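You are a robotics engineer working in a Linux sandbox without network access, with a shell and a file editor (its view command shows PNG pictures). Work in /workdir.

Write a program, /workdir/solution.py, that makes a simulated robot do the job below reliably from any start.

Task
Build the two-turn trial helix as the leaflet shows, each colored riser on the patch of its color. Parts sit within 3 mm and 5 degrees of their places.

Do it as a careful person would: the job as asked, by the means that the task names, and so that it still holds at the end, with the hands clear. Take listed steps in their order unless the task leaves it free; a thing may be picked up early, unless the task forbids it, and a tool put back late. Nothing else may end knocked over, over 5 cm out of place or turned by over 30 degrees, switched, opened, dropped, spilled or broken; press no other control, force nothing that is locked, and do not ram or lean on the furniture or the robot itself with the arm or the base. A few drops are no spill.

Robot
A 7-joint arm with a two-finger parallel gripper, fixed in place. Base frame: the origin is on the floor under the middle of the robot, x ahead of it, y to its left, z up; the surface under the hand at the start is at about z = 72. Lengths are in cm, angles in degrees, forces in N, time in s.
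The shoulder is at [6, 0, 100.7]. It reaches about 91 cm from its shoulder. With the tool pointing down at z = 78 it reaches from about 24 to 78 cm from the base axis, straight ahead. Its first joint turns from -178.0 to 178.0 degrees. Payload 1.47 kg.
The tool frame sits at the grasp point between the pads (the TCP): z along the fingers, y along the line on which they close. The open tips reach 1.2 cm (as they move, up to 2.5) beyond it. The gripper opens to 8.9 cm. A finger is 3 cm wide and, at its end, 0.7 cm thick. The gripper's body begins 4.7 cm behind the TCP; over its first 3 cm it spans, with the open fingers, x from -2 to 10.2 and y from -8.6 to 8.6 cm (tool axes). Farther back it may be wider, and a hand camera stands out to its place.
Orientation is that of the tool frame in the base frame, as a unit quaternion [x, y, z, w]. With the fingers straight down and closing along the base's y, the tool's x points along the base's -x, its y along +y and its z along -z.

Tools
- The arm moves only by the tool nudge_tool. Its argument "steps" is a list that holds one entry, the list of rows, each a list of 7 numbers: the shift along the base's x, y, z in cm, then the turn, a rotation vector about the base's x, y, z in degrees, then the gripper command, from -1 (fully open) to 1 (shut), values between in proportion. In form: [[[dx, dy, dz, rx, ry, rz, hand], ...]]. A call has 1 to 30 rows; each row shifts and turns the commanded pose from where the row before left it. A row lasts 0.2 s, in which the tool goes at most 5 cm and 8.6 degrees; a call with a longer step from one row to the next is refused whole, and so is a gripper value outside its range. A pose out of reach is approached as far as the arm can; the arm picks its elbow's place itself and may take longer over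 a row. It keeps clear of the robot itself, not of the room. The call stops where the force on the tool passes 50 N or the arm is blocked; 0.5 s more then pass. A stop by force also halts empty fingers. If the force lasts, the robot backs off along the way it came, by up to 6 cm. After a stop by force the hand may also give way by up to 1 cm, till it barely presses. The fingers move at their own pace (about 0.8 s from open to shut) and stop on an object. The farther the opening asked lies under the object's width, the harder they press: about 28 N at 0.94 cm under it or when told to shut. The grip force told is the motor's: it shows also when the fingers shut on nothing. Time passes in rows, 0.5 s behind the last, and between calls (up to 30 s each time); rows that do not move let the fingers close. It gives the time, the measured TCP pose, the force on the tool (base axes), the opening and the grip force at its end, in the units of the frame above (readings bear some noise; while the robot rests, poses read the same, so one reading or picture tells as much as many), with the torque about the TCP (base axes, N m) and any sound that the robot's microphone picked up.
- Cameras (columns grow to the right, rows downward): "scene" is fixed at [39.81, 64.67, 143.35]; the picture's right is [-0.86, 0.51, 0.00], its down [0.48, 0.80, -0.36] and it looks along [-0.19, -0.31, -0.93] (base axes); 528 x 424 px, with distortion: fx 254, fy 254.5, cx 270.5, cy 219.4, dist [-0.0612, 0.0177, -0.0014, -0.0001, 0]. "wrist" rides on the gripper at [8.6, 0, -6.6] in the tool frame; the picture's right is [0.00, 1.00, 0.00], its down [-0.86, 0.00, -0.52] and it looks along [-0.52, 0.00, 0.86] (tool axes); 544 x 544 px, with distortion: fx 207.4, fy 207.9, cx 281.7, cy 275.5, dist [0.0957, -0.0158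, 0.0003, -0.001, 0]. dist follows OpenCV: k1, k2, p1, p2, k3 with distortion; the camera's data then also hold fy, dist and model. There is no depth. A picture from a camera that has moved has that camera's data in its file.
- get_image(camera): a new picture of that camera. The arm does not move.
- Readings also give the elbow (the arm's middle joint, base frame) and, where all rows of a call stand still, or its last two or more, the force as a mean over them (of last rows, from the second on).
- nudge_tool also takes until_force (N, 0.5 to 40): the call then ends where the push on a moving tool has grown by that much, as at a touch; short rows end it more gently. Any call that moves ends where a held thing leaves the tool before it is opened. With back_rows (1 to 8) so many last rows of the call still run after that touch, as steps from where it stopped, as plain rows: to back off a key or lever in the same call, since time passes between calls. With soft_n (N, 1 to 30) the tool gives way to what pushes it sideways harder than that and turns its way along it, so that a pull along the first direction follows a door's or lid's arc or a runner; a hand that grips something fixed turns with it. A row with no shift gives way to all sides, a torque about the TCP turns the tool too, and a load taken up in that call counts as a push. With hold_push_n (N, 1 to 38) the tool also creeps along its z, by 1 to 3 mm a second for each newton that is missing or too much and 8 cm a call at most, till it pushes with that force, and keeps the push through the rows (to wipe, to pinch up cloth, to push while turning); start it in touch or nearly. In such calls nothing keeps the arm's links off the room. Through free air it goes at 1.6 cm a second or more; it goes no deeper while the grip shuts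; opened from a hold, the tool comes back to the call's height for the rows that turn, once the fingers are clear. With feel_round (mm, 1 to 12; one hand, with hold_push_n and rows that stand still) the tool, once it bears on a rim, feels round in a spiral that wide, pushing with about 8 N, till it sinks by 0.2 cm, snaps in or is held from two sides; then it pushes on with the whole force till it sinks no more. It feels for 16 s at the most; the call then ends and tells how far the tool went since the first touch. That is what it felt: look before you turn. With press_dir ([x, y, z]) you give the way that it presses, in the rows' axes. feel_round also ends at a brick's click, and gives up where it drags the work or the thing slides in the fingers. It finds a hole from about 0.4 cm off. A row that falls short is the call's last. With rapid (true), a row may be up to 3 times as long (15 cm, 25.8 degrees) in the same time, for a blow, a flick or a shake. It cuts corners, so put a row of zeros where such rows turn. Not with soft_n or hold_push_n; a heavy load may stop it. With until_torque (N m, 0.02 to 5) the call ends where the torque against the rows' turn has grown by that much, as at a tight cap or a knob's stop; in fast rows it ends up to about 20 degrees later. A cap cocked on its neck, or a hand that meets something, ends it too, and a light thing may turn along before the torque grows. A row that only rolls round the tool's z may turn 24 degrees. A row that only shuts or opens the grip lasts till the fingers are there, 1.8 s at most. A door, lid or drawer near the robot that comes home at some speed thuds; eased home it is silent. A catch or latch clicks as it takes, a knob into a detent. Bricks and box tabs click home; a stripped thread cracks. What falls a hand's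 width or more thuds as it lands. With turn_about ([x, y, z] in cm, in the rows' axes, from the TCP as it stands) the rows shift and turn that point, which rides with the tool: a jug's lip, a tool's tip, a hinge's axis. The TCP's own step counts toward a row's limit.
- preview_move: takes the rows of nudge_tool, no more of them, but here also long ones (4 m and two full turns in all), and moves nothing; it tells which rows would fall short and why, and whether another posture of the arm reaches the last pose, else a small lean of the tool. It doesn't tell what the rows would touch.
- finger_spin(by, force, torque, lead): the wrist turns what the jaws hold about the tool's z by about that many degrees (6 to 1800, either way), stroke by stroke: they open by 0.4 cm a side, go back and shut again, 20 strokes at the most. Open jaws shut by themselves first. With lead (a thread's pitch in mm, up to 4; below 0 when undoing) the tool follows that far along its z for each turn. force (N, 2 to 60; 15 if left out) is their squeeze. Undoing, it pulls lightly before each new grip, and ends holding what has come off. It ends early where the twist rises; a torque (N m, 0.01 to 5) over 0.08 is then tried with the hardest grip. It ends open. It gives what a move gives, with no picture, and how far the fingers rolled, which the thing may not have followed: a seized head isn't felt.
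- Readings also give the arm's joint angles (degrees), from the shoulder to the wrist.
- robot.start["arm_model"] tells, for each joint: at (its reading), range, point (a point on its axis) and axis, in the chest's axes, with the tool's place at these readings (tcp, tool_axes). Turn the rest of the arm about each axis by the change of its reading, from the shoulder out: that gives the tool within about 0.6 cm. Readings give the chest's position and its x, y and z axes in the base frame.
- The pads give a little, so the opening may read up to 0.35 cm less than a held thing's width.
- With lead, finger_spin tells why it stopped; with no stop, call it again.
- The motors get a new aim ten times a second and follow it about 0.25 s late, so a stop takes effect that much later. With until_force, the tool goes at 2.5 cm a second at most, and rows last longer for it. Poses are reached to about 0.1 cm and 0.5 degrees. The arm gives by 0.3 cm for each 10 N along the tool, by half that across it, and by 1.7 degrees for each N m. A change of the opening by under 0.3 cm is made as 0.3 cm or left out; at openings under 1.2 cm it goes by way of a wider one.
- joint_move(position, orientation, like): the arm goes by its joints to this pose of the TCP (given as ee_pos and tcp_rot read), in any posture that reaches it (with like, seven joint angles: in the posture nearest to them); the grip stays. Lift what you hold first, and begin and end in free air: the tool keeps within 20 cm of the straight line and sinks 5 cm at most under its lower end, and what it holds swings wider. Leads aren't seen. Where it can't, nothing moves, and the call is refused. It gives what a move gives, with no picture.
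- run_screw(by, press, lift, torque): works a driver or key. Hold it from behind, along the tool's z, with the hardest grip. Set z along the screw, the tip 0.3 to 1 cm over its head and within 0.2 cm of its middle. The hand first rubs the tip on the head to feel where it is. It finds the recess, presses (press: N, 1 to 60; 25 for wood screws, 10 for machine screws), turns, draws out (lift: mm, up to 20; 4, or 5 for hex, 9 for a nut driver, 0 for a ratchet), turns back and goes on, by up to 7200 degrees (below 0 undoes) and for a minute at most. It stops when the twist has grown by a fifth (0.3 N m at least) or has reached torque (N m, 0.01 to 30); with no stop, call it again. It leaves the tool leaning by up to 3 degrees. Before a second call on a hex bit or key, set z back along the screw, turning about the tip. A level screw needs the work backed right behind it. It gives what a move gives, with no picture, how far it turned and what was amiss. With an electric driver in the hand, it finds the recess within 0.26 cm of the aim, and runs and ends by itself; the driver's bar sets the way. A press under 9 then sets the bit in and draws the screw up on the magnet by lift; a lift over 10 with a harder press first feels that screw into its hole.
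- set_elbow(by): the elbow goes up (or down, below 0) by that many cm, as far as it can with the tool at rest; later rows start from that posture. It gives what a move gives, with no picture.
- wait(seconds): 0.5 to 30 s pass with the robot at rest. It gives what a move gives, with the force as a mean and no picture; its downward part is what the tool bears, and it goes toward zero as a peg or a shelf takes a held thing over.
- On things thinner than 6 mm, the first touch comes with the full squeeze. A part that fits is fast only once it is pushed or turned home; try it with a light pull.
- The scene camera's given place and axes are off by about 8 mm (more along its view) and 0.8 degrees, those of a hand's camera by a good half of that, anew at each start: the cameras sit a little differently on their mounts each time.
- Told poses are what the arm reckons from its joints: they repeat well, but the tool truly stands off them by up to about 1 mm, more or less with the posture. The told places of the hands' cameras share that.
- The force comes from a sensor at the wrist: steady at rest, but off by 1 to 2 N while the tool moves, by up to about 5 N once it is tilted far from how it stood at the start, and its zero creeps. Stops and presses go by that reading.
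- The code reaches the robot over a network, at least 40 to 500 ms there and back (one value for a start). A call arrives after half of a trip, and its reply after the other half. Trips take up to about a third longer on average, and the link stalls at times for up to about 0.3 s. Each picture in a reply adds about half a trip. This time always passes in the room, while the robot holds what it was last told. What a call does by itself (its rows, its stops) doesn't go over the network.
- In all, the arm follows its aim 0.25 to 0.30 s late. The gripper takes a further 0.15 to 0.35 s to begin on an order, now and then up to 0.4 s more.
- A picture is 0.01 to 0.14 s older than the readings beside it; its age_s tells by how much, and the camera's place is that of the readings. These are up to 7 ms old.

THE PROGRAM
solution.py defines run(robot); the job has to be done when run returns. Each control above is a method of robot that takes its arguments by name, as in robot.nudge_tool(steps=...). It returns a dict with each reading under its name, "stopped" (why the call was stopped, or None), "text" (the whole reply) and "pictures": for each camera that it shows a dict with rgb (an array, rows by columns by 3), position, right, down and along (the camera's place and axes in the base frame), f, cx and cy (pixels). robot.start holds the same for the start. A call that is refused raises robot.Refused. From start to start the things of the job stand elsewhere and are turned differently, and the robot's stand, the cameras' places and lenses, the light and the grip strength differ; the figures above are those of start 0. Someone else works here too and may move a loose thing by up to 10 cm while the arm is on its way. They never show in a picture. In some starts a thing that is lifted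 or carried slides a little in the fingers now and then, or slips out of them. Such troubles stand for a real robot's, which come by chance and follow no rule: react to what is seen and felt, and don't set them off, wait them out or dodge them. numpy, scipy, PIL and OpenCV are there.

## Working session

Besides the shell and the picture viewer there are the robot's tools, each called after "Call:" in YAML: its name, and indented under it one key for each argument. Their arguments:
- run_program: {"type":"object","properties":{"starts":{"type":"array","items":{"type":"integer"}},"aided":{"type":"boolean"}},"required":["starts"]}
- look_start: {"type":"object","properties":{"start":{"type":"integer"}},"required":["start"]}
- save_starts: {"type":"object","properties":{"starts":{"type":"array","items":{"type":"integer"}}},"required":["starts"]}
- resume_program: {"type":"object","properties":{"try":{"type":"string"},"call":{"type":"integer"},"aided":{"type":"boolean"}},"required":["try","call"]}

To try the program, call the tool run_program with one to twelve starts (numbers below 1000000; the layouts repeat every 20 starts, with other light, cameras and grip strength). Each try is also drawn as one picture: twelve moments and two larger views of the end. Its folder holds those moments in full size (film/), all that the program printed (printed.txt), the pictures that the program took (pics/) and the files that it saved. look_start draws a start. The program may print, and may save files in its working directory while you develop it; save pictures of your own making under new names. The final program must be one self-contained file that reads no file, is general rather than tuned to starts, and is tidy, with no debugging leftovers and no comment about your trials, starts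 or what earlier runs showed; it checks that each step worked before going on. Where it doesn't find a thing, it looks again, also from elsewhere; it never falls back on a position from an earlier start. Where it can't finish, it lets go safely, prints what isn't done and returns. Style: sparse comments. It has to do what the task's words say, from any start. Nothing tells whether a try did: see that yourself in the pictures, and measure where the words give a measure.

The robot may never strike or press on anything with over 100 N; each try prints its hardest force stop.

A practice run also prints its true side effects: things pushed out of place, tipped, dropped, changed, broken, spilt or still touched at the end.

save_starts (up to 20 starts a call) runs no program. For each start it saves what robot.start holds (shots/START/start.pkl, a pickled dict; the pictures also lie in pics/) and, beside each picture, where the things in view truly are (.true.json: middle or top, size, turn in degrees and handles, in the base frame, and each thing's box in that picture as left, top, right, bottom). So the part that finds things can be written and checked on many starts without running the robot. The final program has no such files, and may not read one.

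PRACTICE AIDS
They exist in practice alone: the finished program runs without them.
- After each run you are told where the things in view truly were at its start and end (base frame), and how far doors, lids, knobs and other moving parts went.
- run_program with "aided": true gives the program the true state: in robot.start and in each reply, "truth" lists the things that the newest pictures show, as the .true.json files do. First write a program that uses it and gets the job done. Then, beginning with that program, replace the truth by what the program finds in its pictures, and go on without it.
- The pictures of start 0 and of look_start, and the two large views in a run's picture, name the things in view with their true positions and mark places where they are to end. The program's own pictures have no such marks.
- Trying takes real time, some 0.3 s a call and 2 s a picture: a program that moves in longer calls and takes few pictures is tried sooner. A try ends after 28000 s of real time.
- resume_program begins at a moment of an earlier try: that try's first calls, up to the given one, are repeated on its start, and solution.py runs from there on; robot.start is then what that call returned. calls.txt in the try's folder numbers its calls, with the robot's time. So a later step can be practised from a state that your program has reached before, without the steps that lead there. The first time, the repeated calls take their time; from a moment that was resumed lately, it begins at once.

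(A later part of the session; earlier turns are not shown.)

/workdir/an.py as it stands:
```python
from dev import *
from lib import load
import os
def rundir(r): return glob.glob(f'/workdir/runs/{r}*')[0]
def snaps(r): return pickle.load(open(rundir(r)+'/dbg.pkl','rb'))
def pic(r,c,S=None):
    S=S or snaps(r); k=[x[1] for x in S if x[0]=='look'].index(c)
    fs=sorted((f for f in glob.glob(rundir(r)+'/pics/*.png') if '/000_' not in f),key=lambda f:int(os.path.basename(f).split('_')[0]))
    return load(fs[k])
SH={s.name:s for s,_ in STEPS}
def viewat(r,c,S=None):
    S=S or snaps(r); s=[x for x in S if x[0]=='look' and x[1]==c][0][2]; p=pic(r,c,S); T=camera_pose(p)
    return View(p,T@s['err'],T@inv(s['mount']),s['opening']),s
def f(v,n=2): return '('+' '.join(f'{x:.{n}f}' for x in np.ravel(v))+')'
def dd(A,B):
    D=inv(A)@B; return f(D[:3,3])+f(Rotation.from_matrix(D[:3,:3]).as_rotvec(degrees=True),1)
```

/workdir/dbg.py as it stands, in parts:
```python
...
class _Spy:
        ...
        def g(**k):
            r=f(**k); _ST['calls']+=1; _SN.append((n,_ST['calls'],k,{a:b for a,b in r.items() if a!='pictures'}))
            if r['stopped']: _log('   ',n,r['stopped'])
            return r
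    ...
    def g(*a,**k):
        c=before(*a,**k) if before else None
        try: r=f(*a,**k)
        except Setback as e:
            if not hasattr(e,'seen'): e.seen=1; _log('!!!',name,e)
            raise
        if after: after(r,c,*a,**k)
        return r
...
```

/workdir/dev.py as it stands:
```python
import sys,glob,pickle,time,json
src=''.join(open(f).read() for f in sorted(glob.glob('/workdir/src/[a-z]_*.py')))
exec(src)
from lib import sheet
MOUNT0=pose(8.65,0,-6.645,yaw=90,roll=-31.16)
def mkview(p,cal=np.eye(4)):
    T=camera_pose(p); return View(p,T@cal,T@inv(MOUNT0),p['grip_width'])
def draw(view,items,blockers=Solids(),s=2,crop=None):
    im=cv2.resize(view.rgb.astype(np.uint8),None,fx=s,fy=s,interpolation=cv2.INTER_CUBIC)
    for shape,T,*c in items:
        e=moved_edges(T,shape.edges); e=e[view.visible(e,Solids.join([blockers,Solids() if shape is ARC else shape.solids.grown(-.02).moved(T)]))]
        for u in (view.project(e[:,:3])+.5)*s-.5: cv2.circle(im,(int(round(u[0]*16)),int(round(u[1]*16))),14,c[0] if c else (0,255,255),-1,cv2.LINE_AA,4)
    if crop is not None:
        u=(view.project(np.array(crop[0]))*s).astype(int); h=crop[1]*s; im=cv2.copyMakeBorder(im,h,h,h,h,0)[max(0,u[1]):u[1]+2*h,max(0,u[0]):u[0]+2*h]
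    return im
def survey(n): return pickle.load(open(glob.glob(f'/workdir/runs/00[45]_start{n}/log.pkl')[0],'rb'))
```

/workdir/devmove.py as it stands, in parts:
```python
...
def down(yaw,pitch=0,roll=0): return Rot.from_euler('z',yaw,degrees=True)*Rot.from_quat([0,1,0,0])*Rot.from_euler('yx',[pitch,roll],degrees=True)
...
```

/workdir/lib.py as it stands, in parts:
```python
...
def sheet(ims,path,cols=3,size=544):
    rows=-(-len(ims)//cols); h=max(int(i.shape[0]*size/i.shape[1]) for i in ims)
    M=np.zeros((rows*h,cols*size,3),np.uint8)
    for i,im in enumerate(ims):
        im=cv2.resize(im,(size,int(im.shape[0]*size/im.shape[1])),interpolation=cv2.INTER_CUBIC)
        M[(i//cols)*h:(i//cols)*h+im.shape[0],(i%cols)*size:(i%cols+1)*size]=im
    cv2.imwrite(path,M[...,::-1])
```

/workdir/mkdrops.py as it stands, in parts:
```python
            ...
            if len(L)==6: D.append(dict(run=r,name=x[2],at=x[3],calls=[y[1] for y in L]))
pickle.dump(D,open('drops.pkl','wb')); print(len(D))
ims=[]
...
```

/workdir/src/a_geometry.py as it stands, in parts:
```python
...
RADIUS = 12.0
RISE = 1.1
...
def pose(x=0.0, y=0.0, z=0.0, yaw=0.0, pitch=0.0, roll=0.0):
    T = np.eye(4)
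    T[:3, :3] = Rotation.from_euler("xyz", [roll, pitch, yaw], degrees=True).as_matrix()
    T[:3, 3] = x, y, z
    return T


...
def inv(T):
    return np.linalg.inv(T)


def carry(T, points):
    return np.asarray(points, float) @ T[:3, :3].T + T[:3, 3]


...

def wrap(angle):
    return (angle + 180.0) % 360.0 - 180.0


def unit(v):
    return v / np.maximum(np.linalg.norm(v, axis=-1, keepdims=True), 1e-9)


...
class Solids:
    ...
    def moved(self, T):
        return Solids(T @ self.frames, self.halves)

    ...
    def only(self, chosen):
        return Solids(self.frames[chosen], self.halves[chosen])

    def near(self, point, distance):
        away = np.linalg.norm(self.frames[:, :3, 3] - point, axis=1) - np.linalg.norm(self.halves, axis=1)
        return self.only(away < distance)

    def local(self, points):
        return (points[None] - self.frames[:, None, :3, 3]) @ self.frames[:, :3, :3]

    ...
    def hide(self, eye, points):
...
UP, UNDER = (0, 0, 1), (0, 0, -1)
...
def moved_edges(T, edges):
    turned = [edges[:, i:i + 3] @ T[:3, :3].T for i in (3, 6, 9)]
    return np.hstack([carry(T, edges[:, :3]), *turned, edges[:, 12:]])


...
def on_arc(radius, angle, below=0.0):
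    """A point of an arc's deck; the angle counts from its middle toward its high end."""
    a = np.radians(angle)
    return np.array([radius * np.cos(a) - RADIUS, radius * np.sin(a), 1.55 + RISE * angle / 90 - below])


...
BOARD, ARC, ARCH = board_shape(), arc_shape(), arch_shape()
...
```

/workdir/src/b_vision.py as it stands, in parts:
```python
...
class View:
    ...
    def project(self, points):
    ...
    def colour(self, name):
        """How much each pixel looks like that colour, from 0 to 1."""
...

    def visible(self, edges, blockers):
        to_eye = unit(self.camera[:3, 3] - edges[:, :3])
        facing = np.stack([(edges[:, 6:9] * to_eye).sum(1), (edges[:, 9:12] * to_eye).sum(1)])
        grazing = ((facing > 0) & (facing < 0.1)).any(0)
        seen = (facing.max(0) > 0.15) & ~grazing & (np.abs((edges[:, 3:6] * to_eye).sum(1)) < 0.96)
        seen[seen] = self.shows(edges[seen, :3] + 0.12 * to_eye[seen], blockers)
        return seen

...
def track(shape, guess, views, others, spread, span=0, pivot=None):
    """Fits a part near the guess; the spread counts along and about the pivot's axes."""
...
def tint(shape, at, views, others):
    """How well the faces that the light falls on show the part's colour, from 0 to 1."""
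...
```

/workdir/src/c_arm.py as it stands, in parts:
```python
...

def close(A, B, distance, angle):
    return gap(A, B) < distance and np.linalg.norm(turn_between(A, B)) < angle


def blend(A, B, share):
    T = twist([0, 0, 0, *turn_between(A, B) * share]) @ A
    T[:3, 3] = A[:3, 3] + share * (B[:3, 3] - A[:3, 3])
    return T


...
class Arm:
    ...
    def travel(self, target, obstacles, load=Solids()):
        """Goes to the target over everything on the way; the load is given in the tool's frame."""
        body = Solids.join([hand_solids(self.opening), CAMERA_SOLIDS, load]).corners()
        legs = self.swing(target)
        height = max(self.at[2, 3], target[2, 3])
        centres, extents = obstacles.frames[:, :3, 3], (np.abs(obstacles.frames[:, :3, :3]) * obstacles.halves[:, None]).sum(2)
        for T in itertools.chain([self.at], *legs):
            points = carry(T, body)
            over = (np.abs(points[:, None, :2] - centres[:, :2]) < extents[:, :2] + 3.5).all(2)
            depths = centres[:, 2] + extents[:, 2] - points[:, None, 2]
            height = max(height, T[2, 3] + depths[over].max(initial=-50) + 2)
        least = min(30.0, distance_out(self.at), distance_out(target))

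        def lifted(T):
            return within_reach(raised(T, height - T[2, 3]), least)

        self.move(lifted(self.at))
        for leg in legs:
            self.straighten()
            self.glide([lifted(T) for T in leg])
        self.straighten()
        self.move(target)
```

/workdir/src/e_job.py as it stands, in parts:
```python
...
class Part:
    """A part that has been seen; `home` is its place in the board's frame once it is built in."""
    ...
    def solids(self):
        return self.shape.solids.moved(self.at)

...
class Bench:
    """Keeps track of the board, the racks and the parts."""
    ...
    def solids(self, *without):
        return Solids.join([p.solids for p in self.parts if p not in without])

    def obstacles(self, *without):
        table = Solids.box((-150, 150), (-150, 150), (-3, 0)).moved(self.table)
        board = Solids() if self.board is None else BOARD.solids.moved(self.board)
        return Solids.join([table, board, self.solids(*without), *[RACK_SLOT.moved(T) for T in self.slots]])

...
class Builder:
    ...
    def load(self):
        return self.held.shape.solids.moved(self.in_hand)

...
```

View /workdir/v/sv.png

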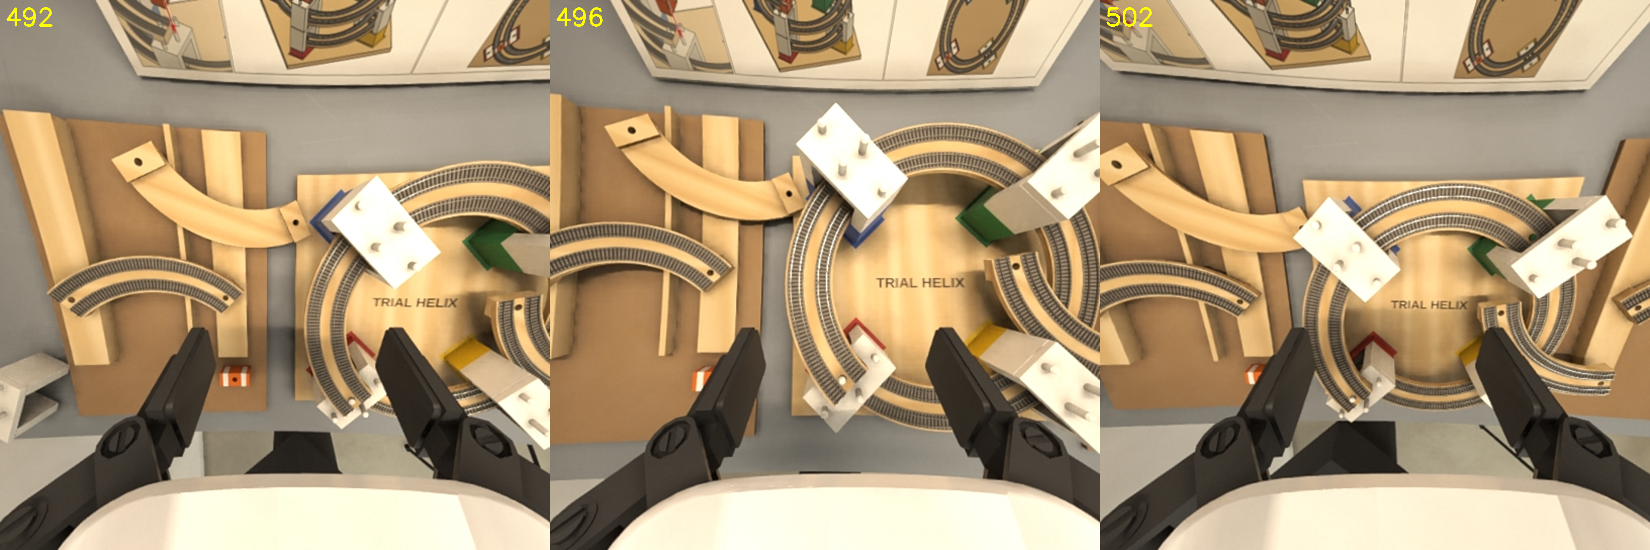

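```bash
cd /workdir && cat >> src/b_vision.py <<'E'


# ---------------------------------------------------------------- finding a part that has tumbled

def spread_out(points, count):
    """Indices of points that lie far apart."""
    chosen, distances = [0], np.full(len(points), np.inf)
    while len(chosen) < min(count, len(points)):
        distances = np.minimum(distances, np.linalg.norm(points - points[chosen[-1]], axis=1))
        chosen.append(int(distances.argmax()))
    return np.array(chosen)


def sphere(count):
    """Evenly spread directions, from straight up to straight down."""
    z, angle = 1 - (2 * np.arange(count) + 1) / count, 2.39996 * np.arange(count)
    return np.c_[np.sqrt(1 - z * z) * np.cos(angle), np.sqrt(1 - z * z) * np.sin(angle), z]


DIRECTIONS = sphere(72)[:36]


def evidence(shape, views, known, corner, counts, cell):
    """For each voxel: how much the views show an edge along each direction there, and the part's colour."""
    maps = [np.dstack([view.ridges(), np.minimum(view.colour(shape.prints[0][0]), 1)]) for view in views]
    xs, ys = np.meshgrid(np.arange(counts[0]) * cell, np.arange(counts[1]) * cell, indexing="ij")
    fields = np.zeros((len(DIRECTIONS) + 1, counts[2], *xs.shape), np.int16)
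    for level in range(counts[2]):
        points = carry(corner, np.stack([xs, ys, np.full(xs.shape, level * cell)], -1))
        tensor, colours = 0, []
        for view, image in zip(views, maps):
            found = cv2.remap(image, view.project(points).astype(np.float32), None, cv2.INTER_LINEAR,
                              borderValue=(0, 0, float("nan")))
            ray = unit(points - view.camera[:3, 3])
            right = unit(np.cross(view.camera[:3, 1], ray))
            u, w = ((axis @ corner[:3, :3] @ DIRECTIONS.T).astype(np.float32) for axis in (right, np.cross(ray, right)))
            tensor = tensor + found[..., :1] * (u * u - w * w) + found[..., 1:2] * 2 * u * w
            colours.append(np.nan_to_num(found[..., 2], nan=0.3))
        layer = np.dstack([tensor / len(views), np.sort(colours, axis=0)[1:-2].mean(0) - 0.3])
        slab = known.only(np.abs(known.frames[:, 2, 3] - points[0, 0, 2]) < known.extents()[:, 2] + 0.4)
        room = slab.distances(points.reshape(-1, 3)).reshape(*xs.shape, 1)
        layer = np.where(room < -0.35, -0.5, np.where(room < 0.2, np.minimum(layer, 0.1), layer))
        fields[:, level] = np.moveaxis(layer, 2, 0) * 200
    return fields


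def sweep(shape, views, known, frame, extent):
    """Tries a part in all attitudes and places over the frame's plane; gives the likeliest poses."""
    cell, step = (0.3, 22) if shape.size < 3 else (0.4, 13 if shape.size < 5 else 10)
    margin = int((shape.size + 1.5) / cell)
    nx, ny, nz = (np.array([2 * extent, 2 * extent, 13]) / cell).astype(int)
    corner = frame @ pose(*(np.array([-extent, -extent, 0]) - margin * cell))
    fields = evidence(shape, views, known, corner, np.array([nx, ny, nz]) + 2 * margin, cell)
    edges = moved_edges(inv(shape.centre), shape.edges)
    faces, normals = carry(inv(shape.centre), shape.faces[0]), shape.faces[1]
    results = []
    for up in sphere(int(41253 / step ** 2)):
        if (len(shape.turns) > 1 and up[1] < -0.1) or (shape is ARC and abs(up[1]) > 0.7):
            continue
        tilt = Rotation.align_vectors([UP], [up])[0].as_matrix()
        shown = edges[np.maximum(edges[:, 6:9] @ up, edges[:, 9:12] @ up) > 0.2]
        shown = shown[~shape.solids.moved(inv(shape.centre)).hide(100 * up, shown[:, :3] + 0.15 * up)]
        shown, lit = shown[spread_out(shown[:, :3], 56)], faces[normals @ up > 0.55]
        points = np.vstack([shown[:, :3], lit[spread_out(lit, 8 if shape is ARC else 20)]])
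        for yaw in np.arange(0, 360, step):
            T = pose(yaw=yaw)
            T[:3, :3] = T[:3, :3] @ tilt
            channels = np.full(len(points), len(DIRECTIONS))
            channels[:len(shown)] = np.abs(shown[:, 3:6] @ T[:3, :3].T @ DIRECTIONS.T).argmax(1)
            total = np.zeros((nz, nx, ny), np.int16)
            for channel, (i, j, k) in zip(channels, np.round(carry(T, points) / cell).astype(int) + margin):
                total += fields[channel, k:k + nz, i:i + nx, j:j + ny]
            k, i, j = np.unravel_index(total.argmax(), total.shape)
            results.append((total[k, i, j], corner @ pose(*(np.array([i, j, k]) + margin) * cell) @ T))
    poses = []
    for _, T in sorted(results, key=lambda result: -result[0]):
        if len(poses) < 24 and not any(close(T @ turn, other, 1.0, 1.5 * step) for other in poses for turn in shape.turns):
            poses.append(T)
    return [T @ inv(shape.centre) for T in poses]


def best_attitude(shape, guesses, views, others):
    """The best fit from several rough guesses, also with the part turned over."""
    def attempt(start, span):
        found = track(shape, start, views, others, (0.3, 0.3, 0.3, 5, 5, 5), span, start @ shape.centre)
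        found.score *= tint(shape, found.at, views, others)
        return found

    def weight(found):
        return (found.score - 0.4) * found.count

    found = max((attempt(guess, 10) for guess in guesses), key=weight)
    if shape is ARC:
        turned = [pose(*on_arc(RADIUS, a)[:2], RISE * a / 90, a) for a in range(-12, 13, 3)]
    else:
        rolls = (0, 90, 180, 270) if shape.size < 3 or shape.top > 3 else (0, 180)
        turned = [shape.centre @ pose(roll=roll) @ inv(shape.centre) for roll in rolls]
    return max(found, *(attempt(found.at @ T, 8) for T in turned), key=weight)
E
python3 - <<'E'
p='/workdir/src/b_vision.py'; s=open(p).read()
s=s.replace('''    def visible(self, edges, blockers):''','''    def ridges(self):
        """The picture's edges, blurred, as the cosine and sine of twice their direction."""
        soft = cv2.GaussianBlur(self.rgb, (0, 0), 0.8)
        gx, gy = (cv2.Sobel(soft, -1, *order) / (8 * soft.mean(2, keepdims=True) + 320) for order in ((1, 0), (0, 1)))
        doubled = np.dstack([(gy * gy - gx * gx).mean(2), (-2 * gx * gy).mean(2)])
        doubled /= np.linalg.norm(doubled, axis=2, keepdims=True) + 0.02 ** 2
        for outline in self.hand_outlines:
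            cv2.fillConvexPoly(doubled, outline, (0, 0))
        return 2 * cv2.GaussianBlur(doubled, (0, 0), 2.2) - 1.4 * cv2.GaussianBlur(doubled, (0, 0), 7)

    def visible(self, edges, blockers):''')
open(p,'w').write(s)
p='/workdir/src/a_geometry.py'; s=open(p).read()
s=s.replace('''    def local(self, points):''','''    def extents(self):
        return (np.abs(self.frames[:, :3, :3]) * self.halves[:, None]).sum(2)

    def local(self, points):''')
open(p,'w').write(s)
p='/workdir/src/c_arm.py'; s=open(p).read()
s=s.replace("obstacles.frames[:, :3, 3], (np.abs(obstacles.frames[:, :3, :3]) * obstacles.halves[:, None]).sum(2)","obstacles.frames[:, :3, 3], obstacles.extents()")
a=s.index('def close('); b=s.index('def blend(')
c=s[a:b]; s=s[:a]+s[b:]
open(p,'w').write(s)
p='/workdir/src/a_geometry.py'; s=open(p).read()
s=s.replace('def wrap(angle)',c+'def wrap(angle)')
open(p,'w').write(s)
E
cat > t_sweep.py <<'E'
from an import *
D=pickle.load(open('drops.pkl','rb')); os.makedirs('v/sw',exist_ok=True)
for k in map(int,sys.argv[1:]):
    d=D[k]; S=snaps(d['run']); VS=[viewat(d['run'],c,S) for c in d['calls']]; V=[v for v,_ in VS]; s=VS[0][1]
    b=Bench(None); b.board,b.table,b.slots=s['board'],s['table'],s['slots']
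    b.parts=[Part(SH[n],at) for n,at,home,h in s['parts'] if not (abs(at[2,3]-73.5)<1e-6)]
    shape=SH[d['name']]; x,y,_=carry(inv(b.table),d['at'][:3,3]); t0=time.time()
    G=sweep(shape,V,b.obstacles().near(d['at'][:3,3],30),b.table@pose(x,y,0),13); t1=time.time()
    o=best_attitude(shape,G,V,b.solids().near(d['at'][:3,3],25))
    rank=[i for i,g in enumerate(G) if any(close(g@t@shape.centre,o.at@shape.centre,1.5,30) for t in shape.turns)]
    print(k,d['name'][:6],'%.2f/%d'%(o.score,o.count),'rank',rank[:1],'off %.1f'%np.linalg.norm((o.at-d['at'])[:2,3]),'z %.1f'%(o.at@shape.centre)[2,3],'up',f(o.at[2,:3]),'%.0fs %.0fs'%(t1-t0,time.time()-t1),flush=True)
    im=draw(V[0],[(shape,o.at,(255,0,255))],s=2,crop=(carry(o.at@shape.centre,(0,0,0)),int(shape.size*9+25))); im=cv2.resize(im,(240,240),interpolation=cv2.INTER_AREA); cv2.putText(im,f"{k} {o.score:.2f}",(3,18),0,.6,(0,255,255),2); cv2.imwrite(f'v/sw/{k:02d}.png',im[...,::-1])
    d['found']=o.at; pickle.dump(o.at,open(f'v/sw/{k:02d}.pkl','wb'))
E
export OMP_NUM_THREADS=1 OPENBLAS_NUM_THREADS=1; (python3 t_sweep.py 3 12 16 21 22 > s0.txt 2>&1 &); timeout 500 python3 t_sweep.py 29 34 7 33 32 > s1.txt 2>&1; cat s0.txt s1.txt
```

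```text
3 blue r 0.85/493 rank [0] off 3.8 z 74.9 up (0.00 1.00 0.00) 22s 2s
12 arch r 0.77/667 rank [0] off 4.1 z 75.7 up (0.14 0.99 -0.00) 21s 3s
16 arch r 0.77/564 rank [0] off 7.7 z 75.5 up (0.00 0.94 0.34) 21s 3s
21 arch r 0.79/641 rank [1] off 6.2 z 75.3 up (-0.39 0.92 -0.00) 21s 2s
29 track  0.75/477 rank [2] off 4.7 z 74.2 up (-0.93 0.03 -0.36) 14s 2s
34 track  0.85/478 rank [0] off 2.4 z 73.4 up (-0.00 -0.00 -1.00) 12s 2s
7 feeder 0.80/432 rank [3] off 6.4 z 73.5 up (0.01 0.01 1.00) 13s 2s
33 arch r 0.89/733 rank [0] off 1.9 z 74.6 up (-0.00 1.00 0.00) 20s 3s
Traceback (most recent call last):
  File "/workdir/t_sweep.py", line 8, in <module>
    G=sweep(shape,V,b.obstacles().near(d['at'][:3,3],30),b.table@pose(x,y,0),13); t1=time.time()
  File "<string>", line 764, in sweep
IndexError: index 0 is out of bounds for axis 0 with size 0
```

```bash
cd /workdir && sed -i 's/(shape is ARC and abs(up\[1\]) > 0.7)/(shape is ARC and (abs(up[1]) > 0.7 or abs(up[2]) < 0.4))/' src/b_vision.py; export OMP_NUM_THREADS=1 OPENBLAS_NUM_THREADS=1; (python3 t_sweep.py 32 0 1 2 4 5 6 8 9 10 11 13 14 22 > s0.txt 2>&1 &); timeout 570 python3 t_sweep.py 15 17 18 19 20 23 24 25 26 27 28 30 31 > s1.txt 2>&1; sleep 20; cat s0.txt s1.txt; python3 - <<'E'
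import cv2,glob
from lib import sheet
sheet([cv2.imread(f)[...,::-1] for f in sorted(glob.glob('v/sw/*.png'))],'v/drops.png',7,240)
E
```

```text
Still running in the background as job /tmp/bash_jobs.1000/f5b51189e32f (pid 3497).
```

View /workdir/v/drops.png

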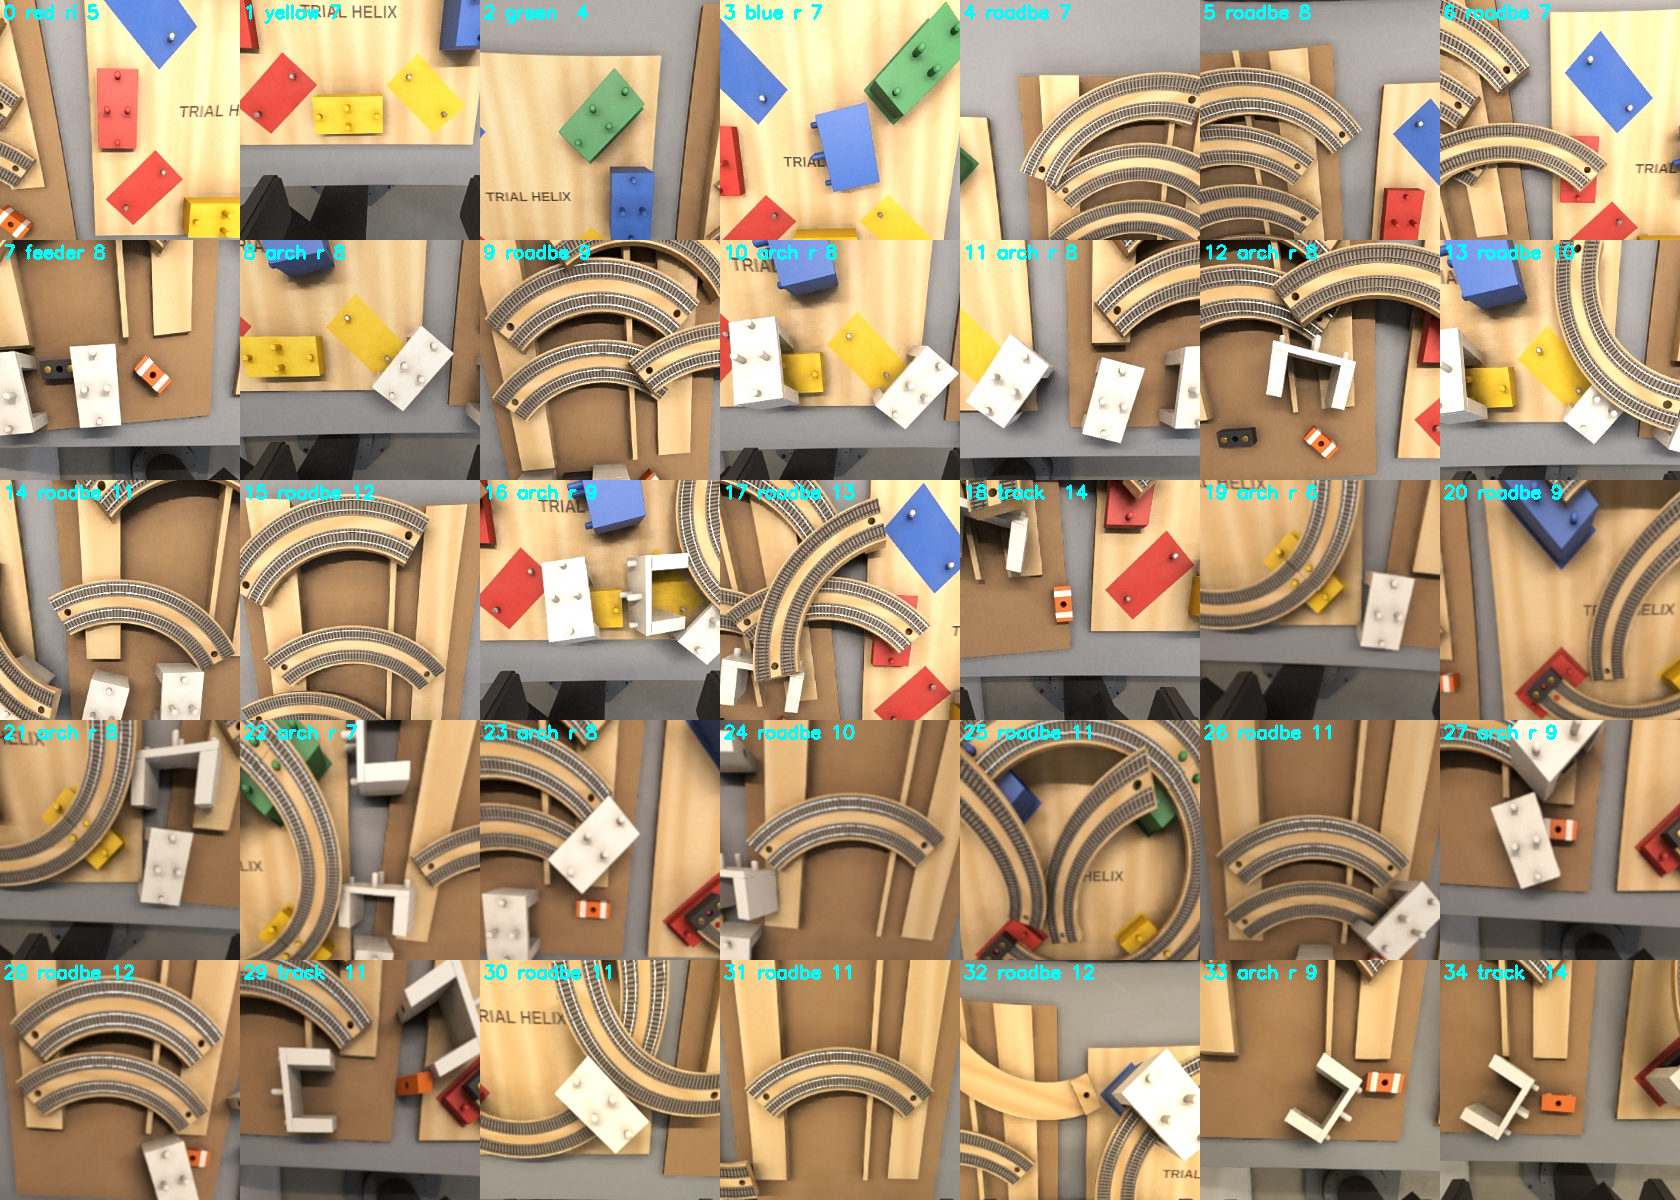

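```bash
cd /workdir && cat s0.txt s1.txt; cat /tmp/bash_jobs.1000/f5b51189e32f/stdout | tail -20; wc -l src/*
```

```text
32 roadbe 0.82/638 rank [22] off 11.6 z 78.7 up (0.00 0.00 1.00) 55s 5s
0 red ri 0.75/563 rank [1] off 1.0 z 73.6 up (0.01 -0.01 -1.00) 20s 3s
1 yellow 0.74/562 rank [1] off 1.5 z 74.2 up (-0.00 -0.00 -1.00) 22s 2s
2 green  0.75/627 rank [1] off 0.1 z 74.7 up (-0.00 -0.00 -1.00) 24s 3s
4 roadbe 0.80/1092 rank [0] off 2.3 z 74.9 up (-0.18 -0.01 0.98) 59s 5s
5 roadbe 0.79/1041 rank [6] off 10.8 z 74.3 up (-0.04 0.00 1.00) 57s 5s
6 roadbe 0.81/1092 rank [0] off 5.8 z 75.5 up (-0.46 -0.07 0.88) 58s 5s
8 arch r 0.81/506 rank [0] off 5.1 z 75.1 up (-0.01 -0.00 1.00) 23s 3s
9 roadbe 0.70/1054 rank [9] off 11.8 z 74.1 up (-0.11 0.06 0.99) 63s 5s
10 arch r 0.75/556 rank [1] off 6.9 z 76.5 up (-0.41 0.00 0.91) 24s 3s
11 arch r 0.88/514 rank [3] off 7.1 z 75.1 up (0.00 -0.01 1.00) 24s 3s
13 roadbe 0.77/1042 rank [0] off 3.5 z 76.7 up (-0.15 0.29 0.95) 55s 4s
14 roadbe 0.79/1085 rank [0] off 3.2 z 74.6 up (-0.07 -0.06 1.00) 41s 3s
22 arch r 0.80/692 rank [0] off 9.2 z 74.6 up (0.01 1.00 -0.08) 16s 2s
15 roadbe 0.80/1092 rank [0] off 4.4 z 74.3 up (-0.01 0.00 1.00) 58s 4s
17 roadbe 0.81/1092 rank [0] off 3.9 z 75.9 up (-0.29 0.22 0.93) 52s 4s
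18 track  0.79/597 rank [0] off 2.0 z 73.4 up (-0.01 -0.00 1.00) 12s 3s
19 arch r 0.80/569 rank [0] off 6.5 z 75.0 up (0.01 0.08 1.00) 24s 4s
20 roadbe 0.65/989 rank [0] off 7.0 z 76.0 up (-0.45 -0.32 0.83) 61s 5s
23 arch r 0.80/537 rank [3] off 13.0 z 74.9 up (-0.00 0.01 1.00) 25s 4s
24 roadbe 0.64/1092 rank [0] off 2.2 z 74.4 up (-0.04 0.00 1.00) 58s 5s
25 roadbe 0.65/1054 rank [1] off 1.8 z 75.9 up (-0.34 -0.32 0.88) 62s 5s
26 roadbe 0.64/1092 rank [0] off 0.5 z 74.4 up (-0.02 -0.00 1.00) 58s 5s
27 arch r 0.77/513 rank [0] off 3.1 z 74.9 up (0.00 -0.00 1.00) 23s 3s
28 roadbe 0.65/1082 rank [1] off 6.2 z 74.4 up (-0.02 -0.00 1.00) 54s 4s
4 roadbe 0.80/1092 rank [0] off 2.3 z 74.9 up (-0.18 -0.01 0.98) 59s 5s
5 roadbe 0.79/1041 rank [6] off 10.8 z 74.3 up (-0.04 0.00 1.00) 57s 5s
6 roadbe 0.81/1092 rank [0] off 5.8 z 75.5 up (-0.46 -0.07 0.88) 58s 5s
8 arch r 0.81/506 rank [0] off 5.1 z 75.1 up (-0.01 -0.00 1.00) 23s 3s
9 roadbe 0.70/1054 rank [9] off 11.8 z 74.1 up (-0.11 0.06 0.99) 63s 5s
10 arch r 0.75/556 rank [1] off 6.9 z 76.5 up (-0.41 0.00 0.91) 24s 3s
11 arch r 0.88/514 rank [3] off 7.1 z 75.1 up (0.00 -0.01 1.00) 24s 3s
13 roadbe 0.77/1042 rank [0] off 3.5 z 76.7 up (-0.15 0.29 0.95) 55s 4s
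14 roadbe 0.79/1085 rank [0] off 3.2 z 74.6 up (-0.07 -0.06 1.00) 41s 3s
15 roadbe 0.80/1092 rank [0] off 4.4 z 74.3 up (-0.01 0.00 1.00) 58s 4s
17 roadbe 0.81/1092 rank [0] off 3.9 z 75.9 up (-0.29 0.22 0.93) 52s 4s
18 track  0.79/597 rank [0] off 2.0 z 73.4 up (-0.01 -0.00 1.00) 12s 3s
19 arch r 0.80/569 rank [0] off 6.5 z 75.0 up (0.01 0.08 1.00) 24s 4s
20 roadbe 0.65/989 rank [0] off 7.0 z 76.0 up (-0.45 -0.32 0.83) 61s 5s
23 arch r 0.80/537 rank [3] off 13.0 z 74.9 up (-0.00 0.01 1.00) 25s 4s
24 roadbe 0.64/1092 rank [0] off 2.2 z 74.4 up (-0.04 0.00 1.00) 58s 5s
25 roadbe 0.65/1054 rank [1] off 1.8 z 75.9 up (-0.34 -0.32 0.88) 62s 5s
26 roadbe 0.64/1092 rank [0] off 0.5 z 74.4 up (-0.02 -0.00 1.00) 58s 5s
27 arch r 0.77/513 rank [0] off 3.1 z 74.9 up (0.00 -0.00 1.00) 23s 3s
28 roadbe 0.65/1082 rank [1] off 6.2 z 74.4 up (-0.02 -0.00 1.00) 54s 4s
  400 src/a_geometry.py
  399 src/b_vision.py
  178 src/c_arm.py
   90 src/d_holds.py
  370 src/e_job.py
 1437 total
```

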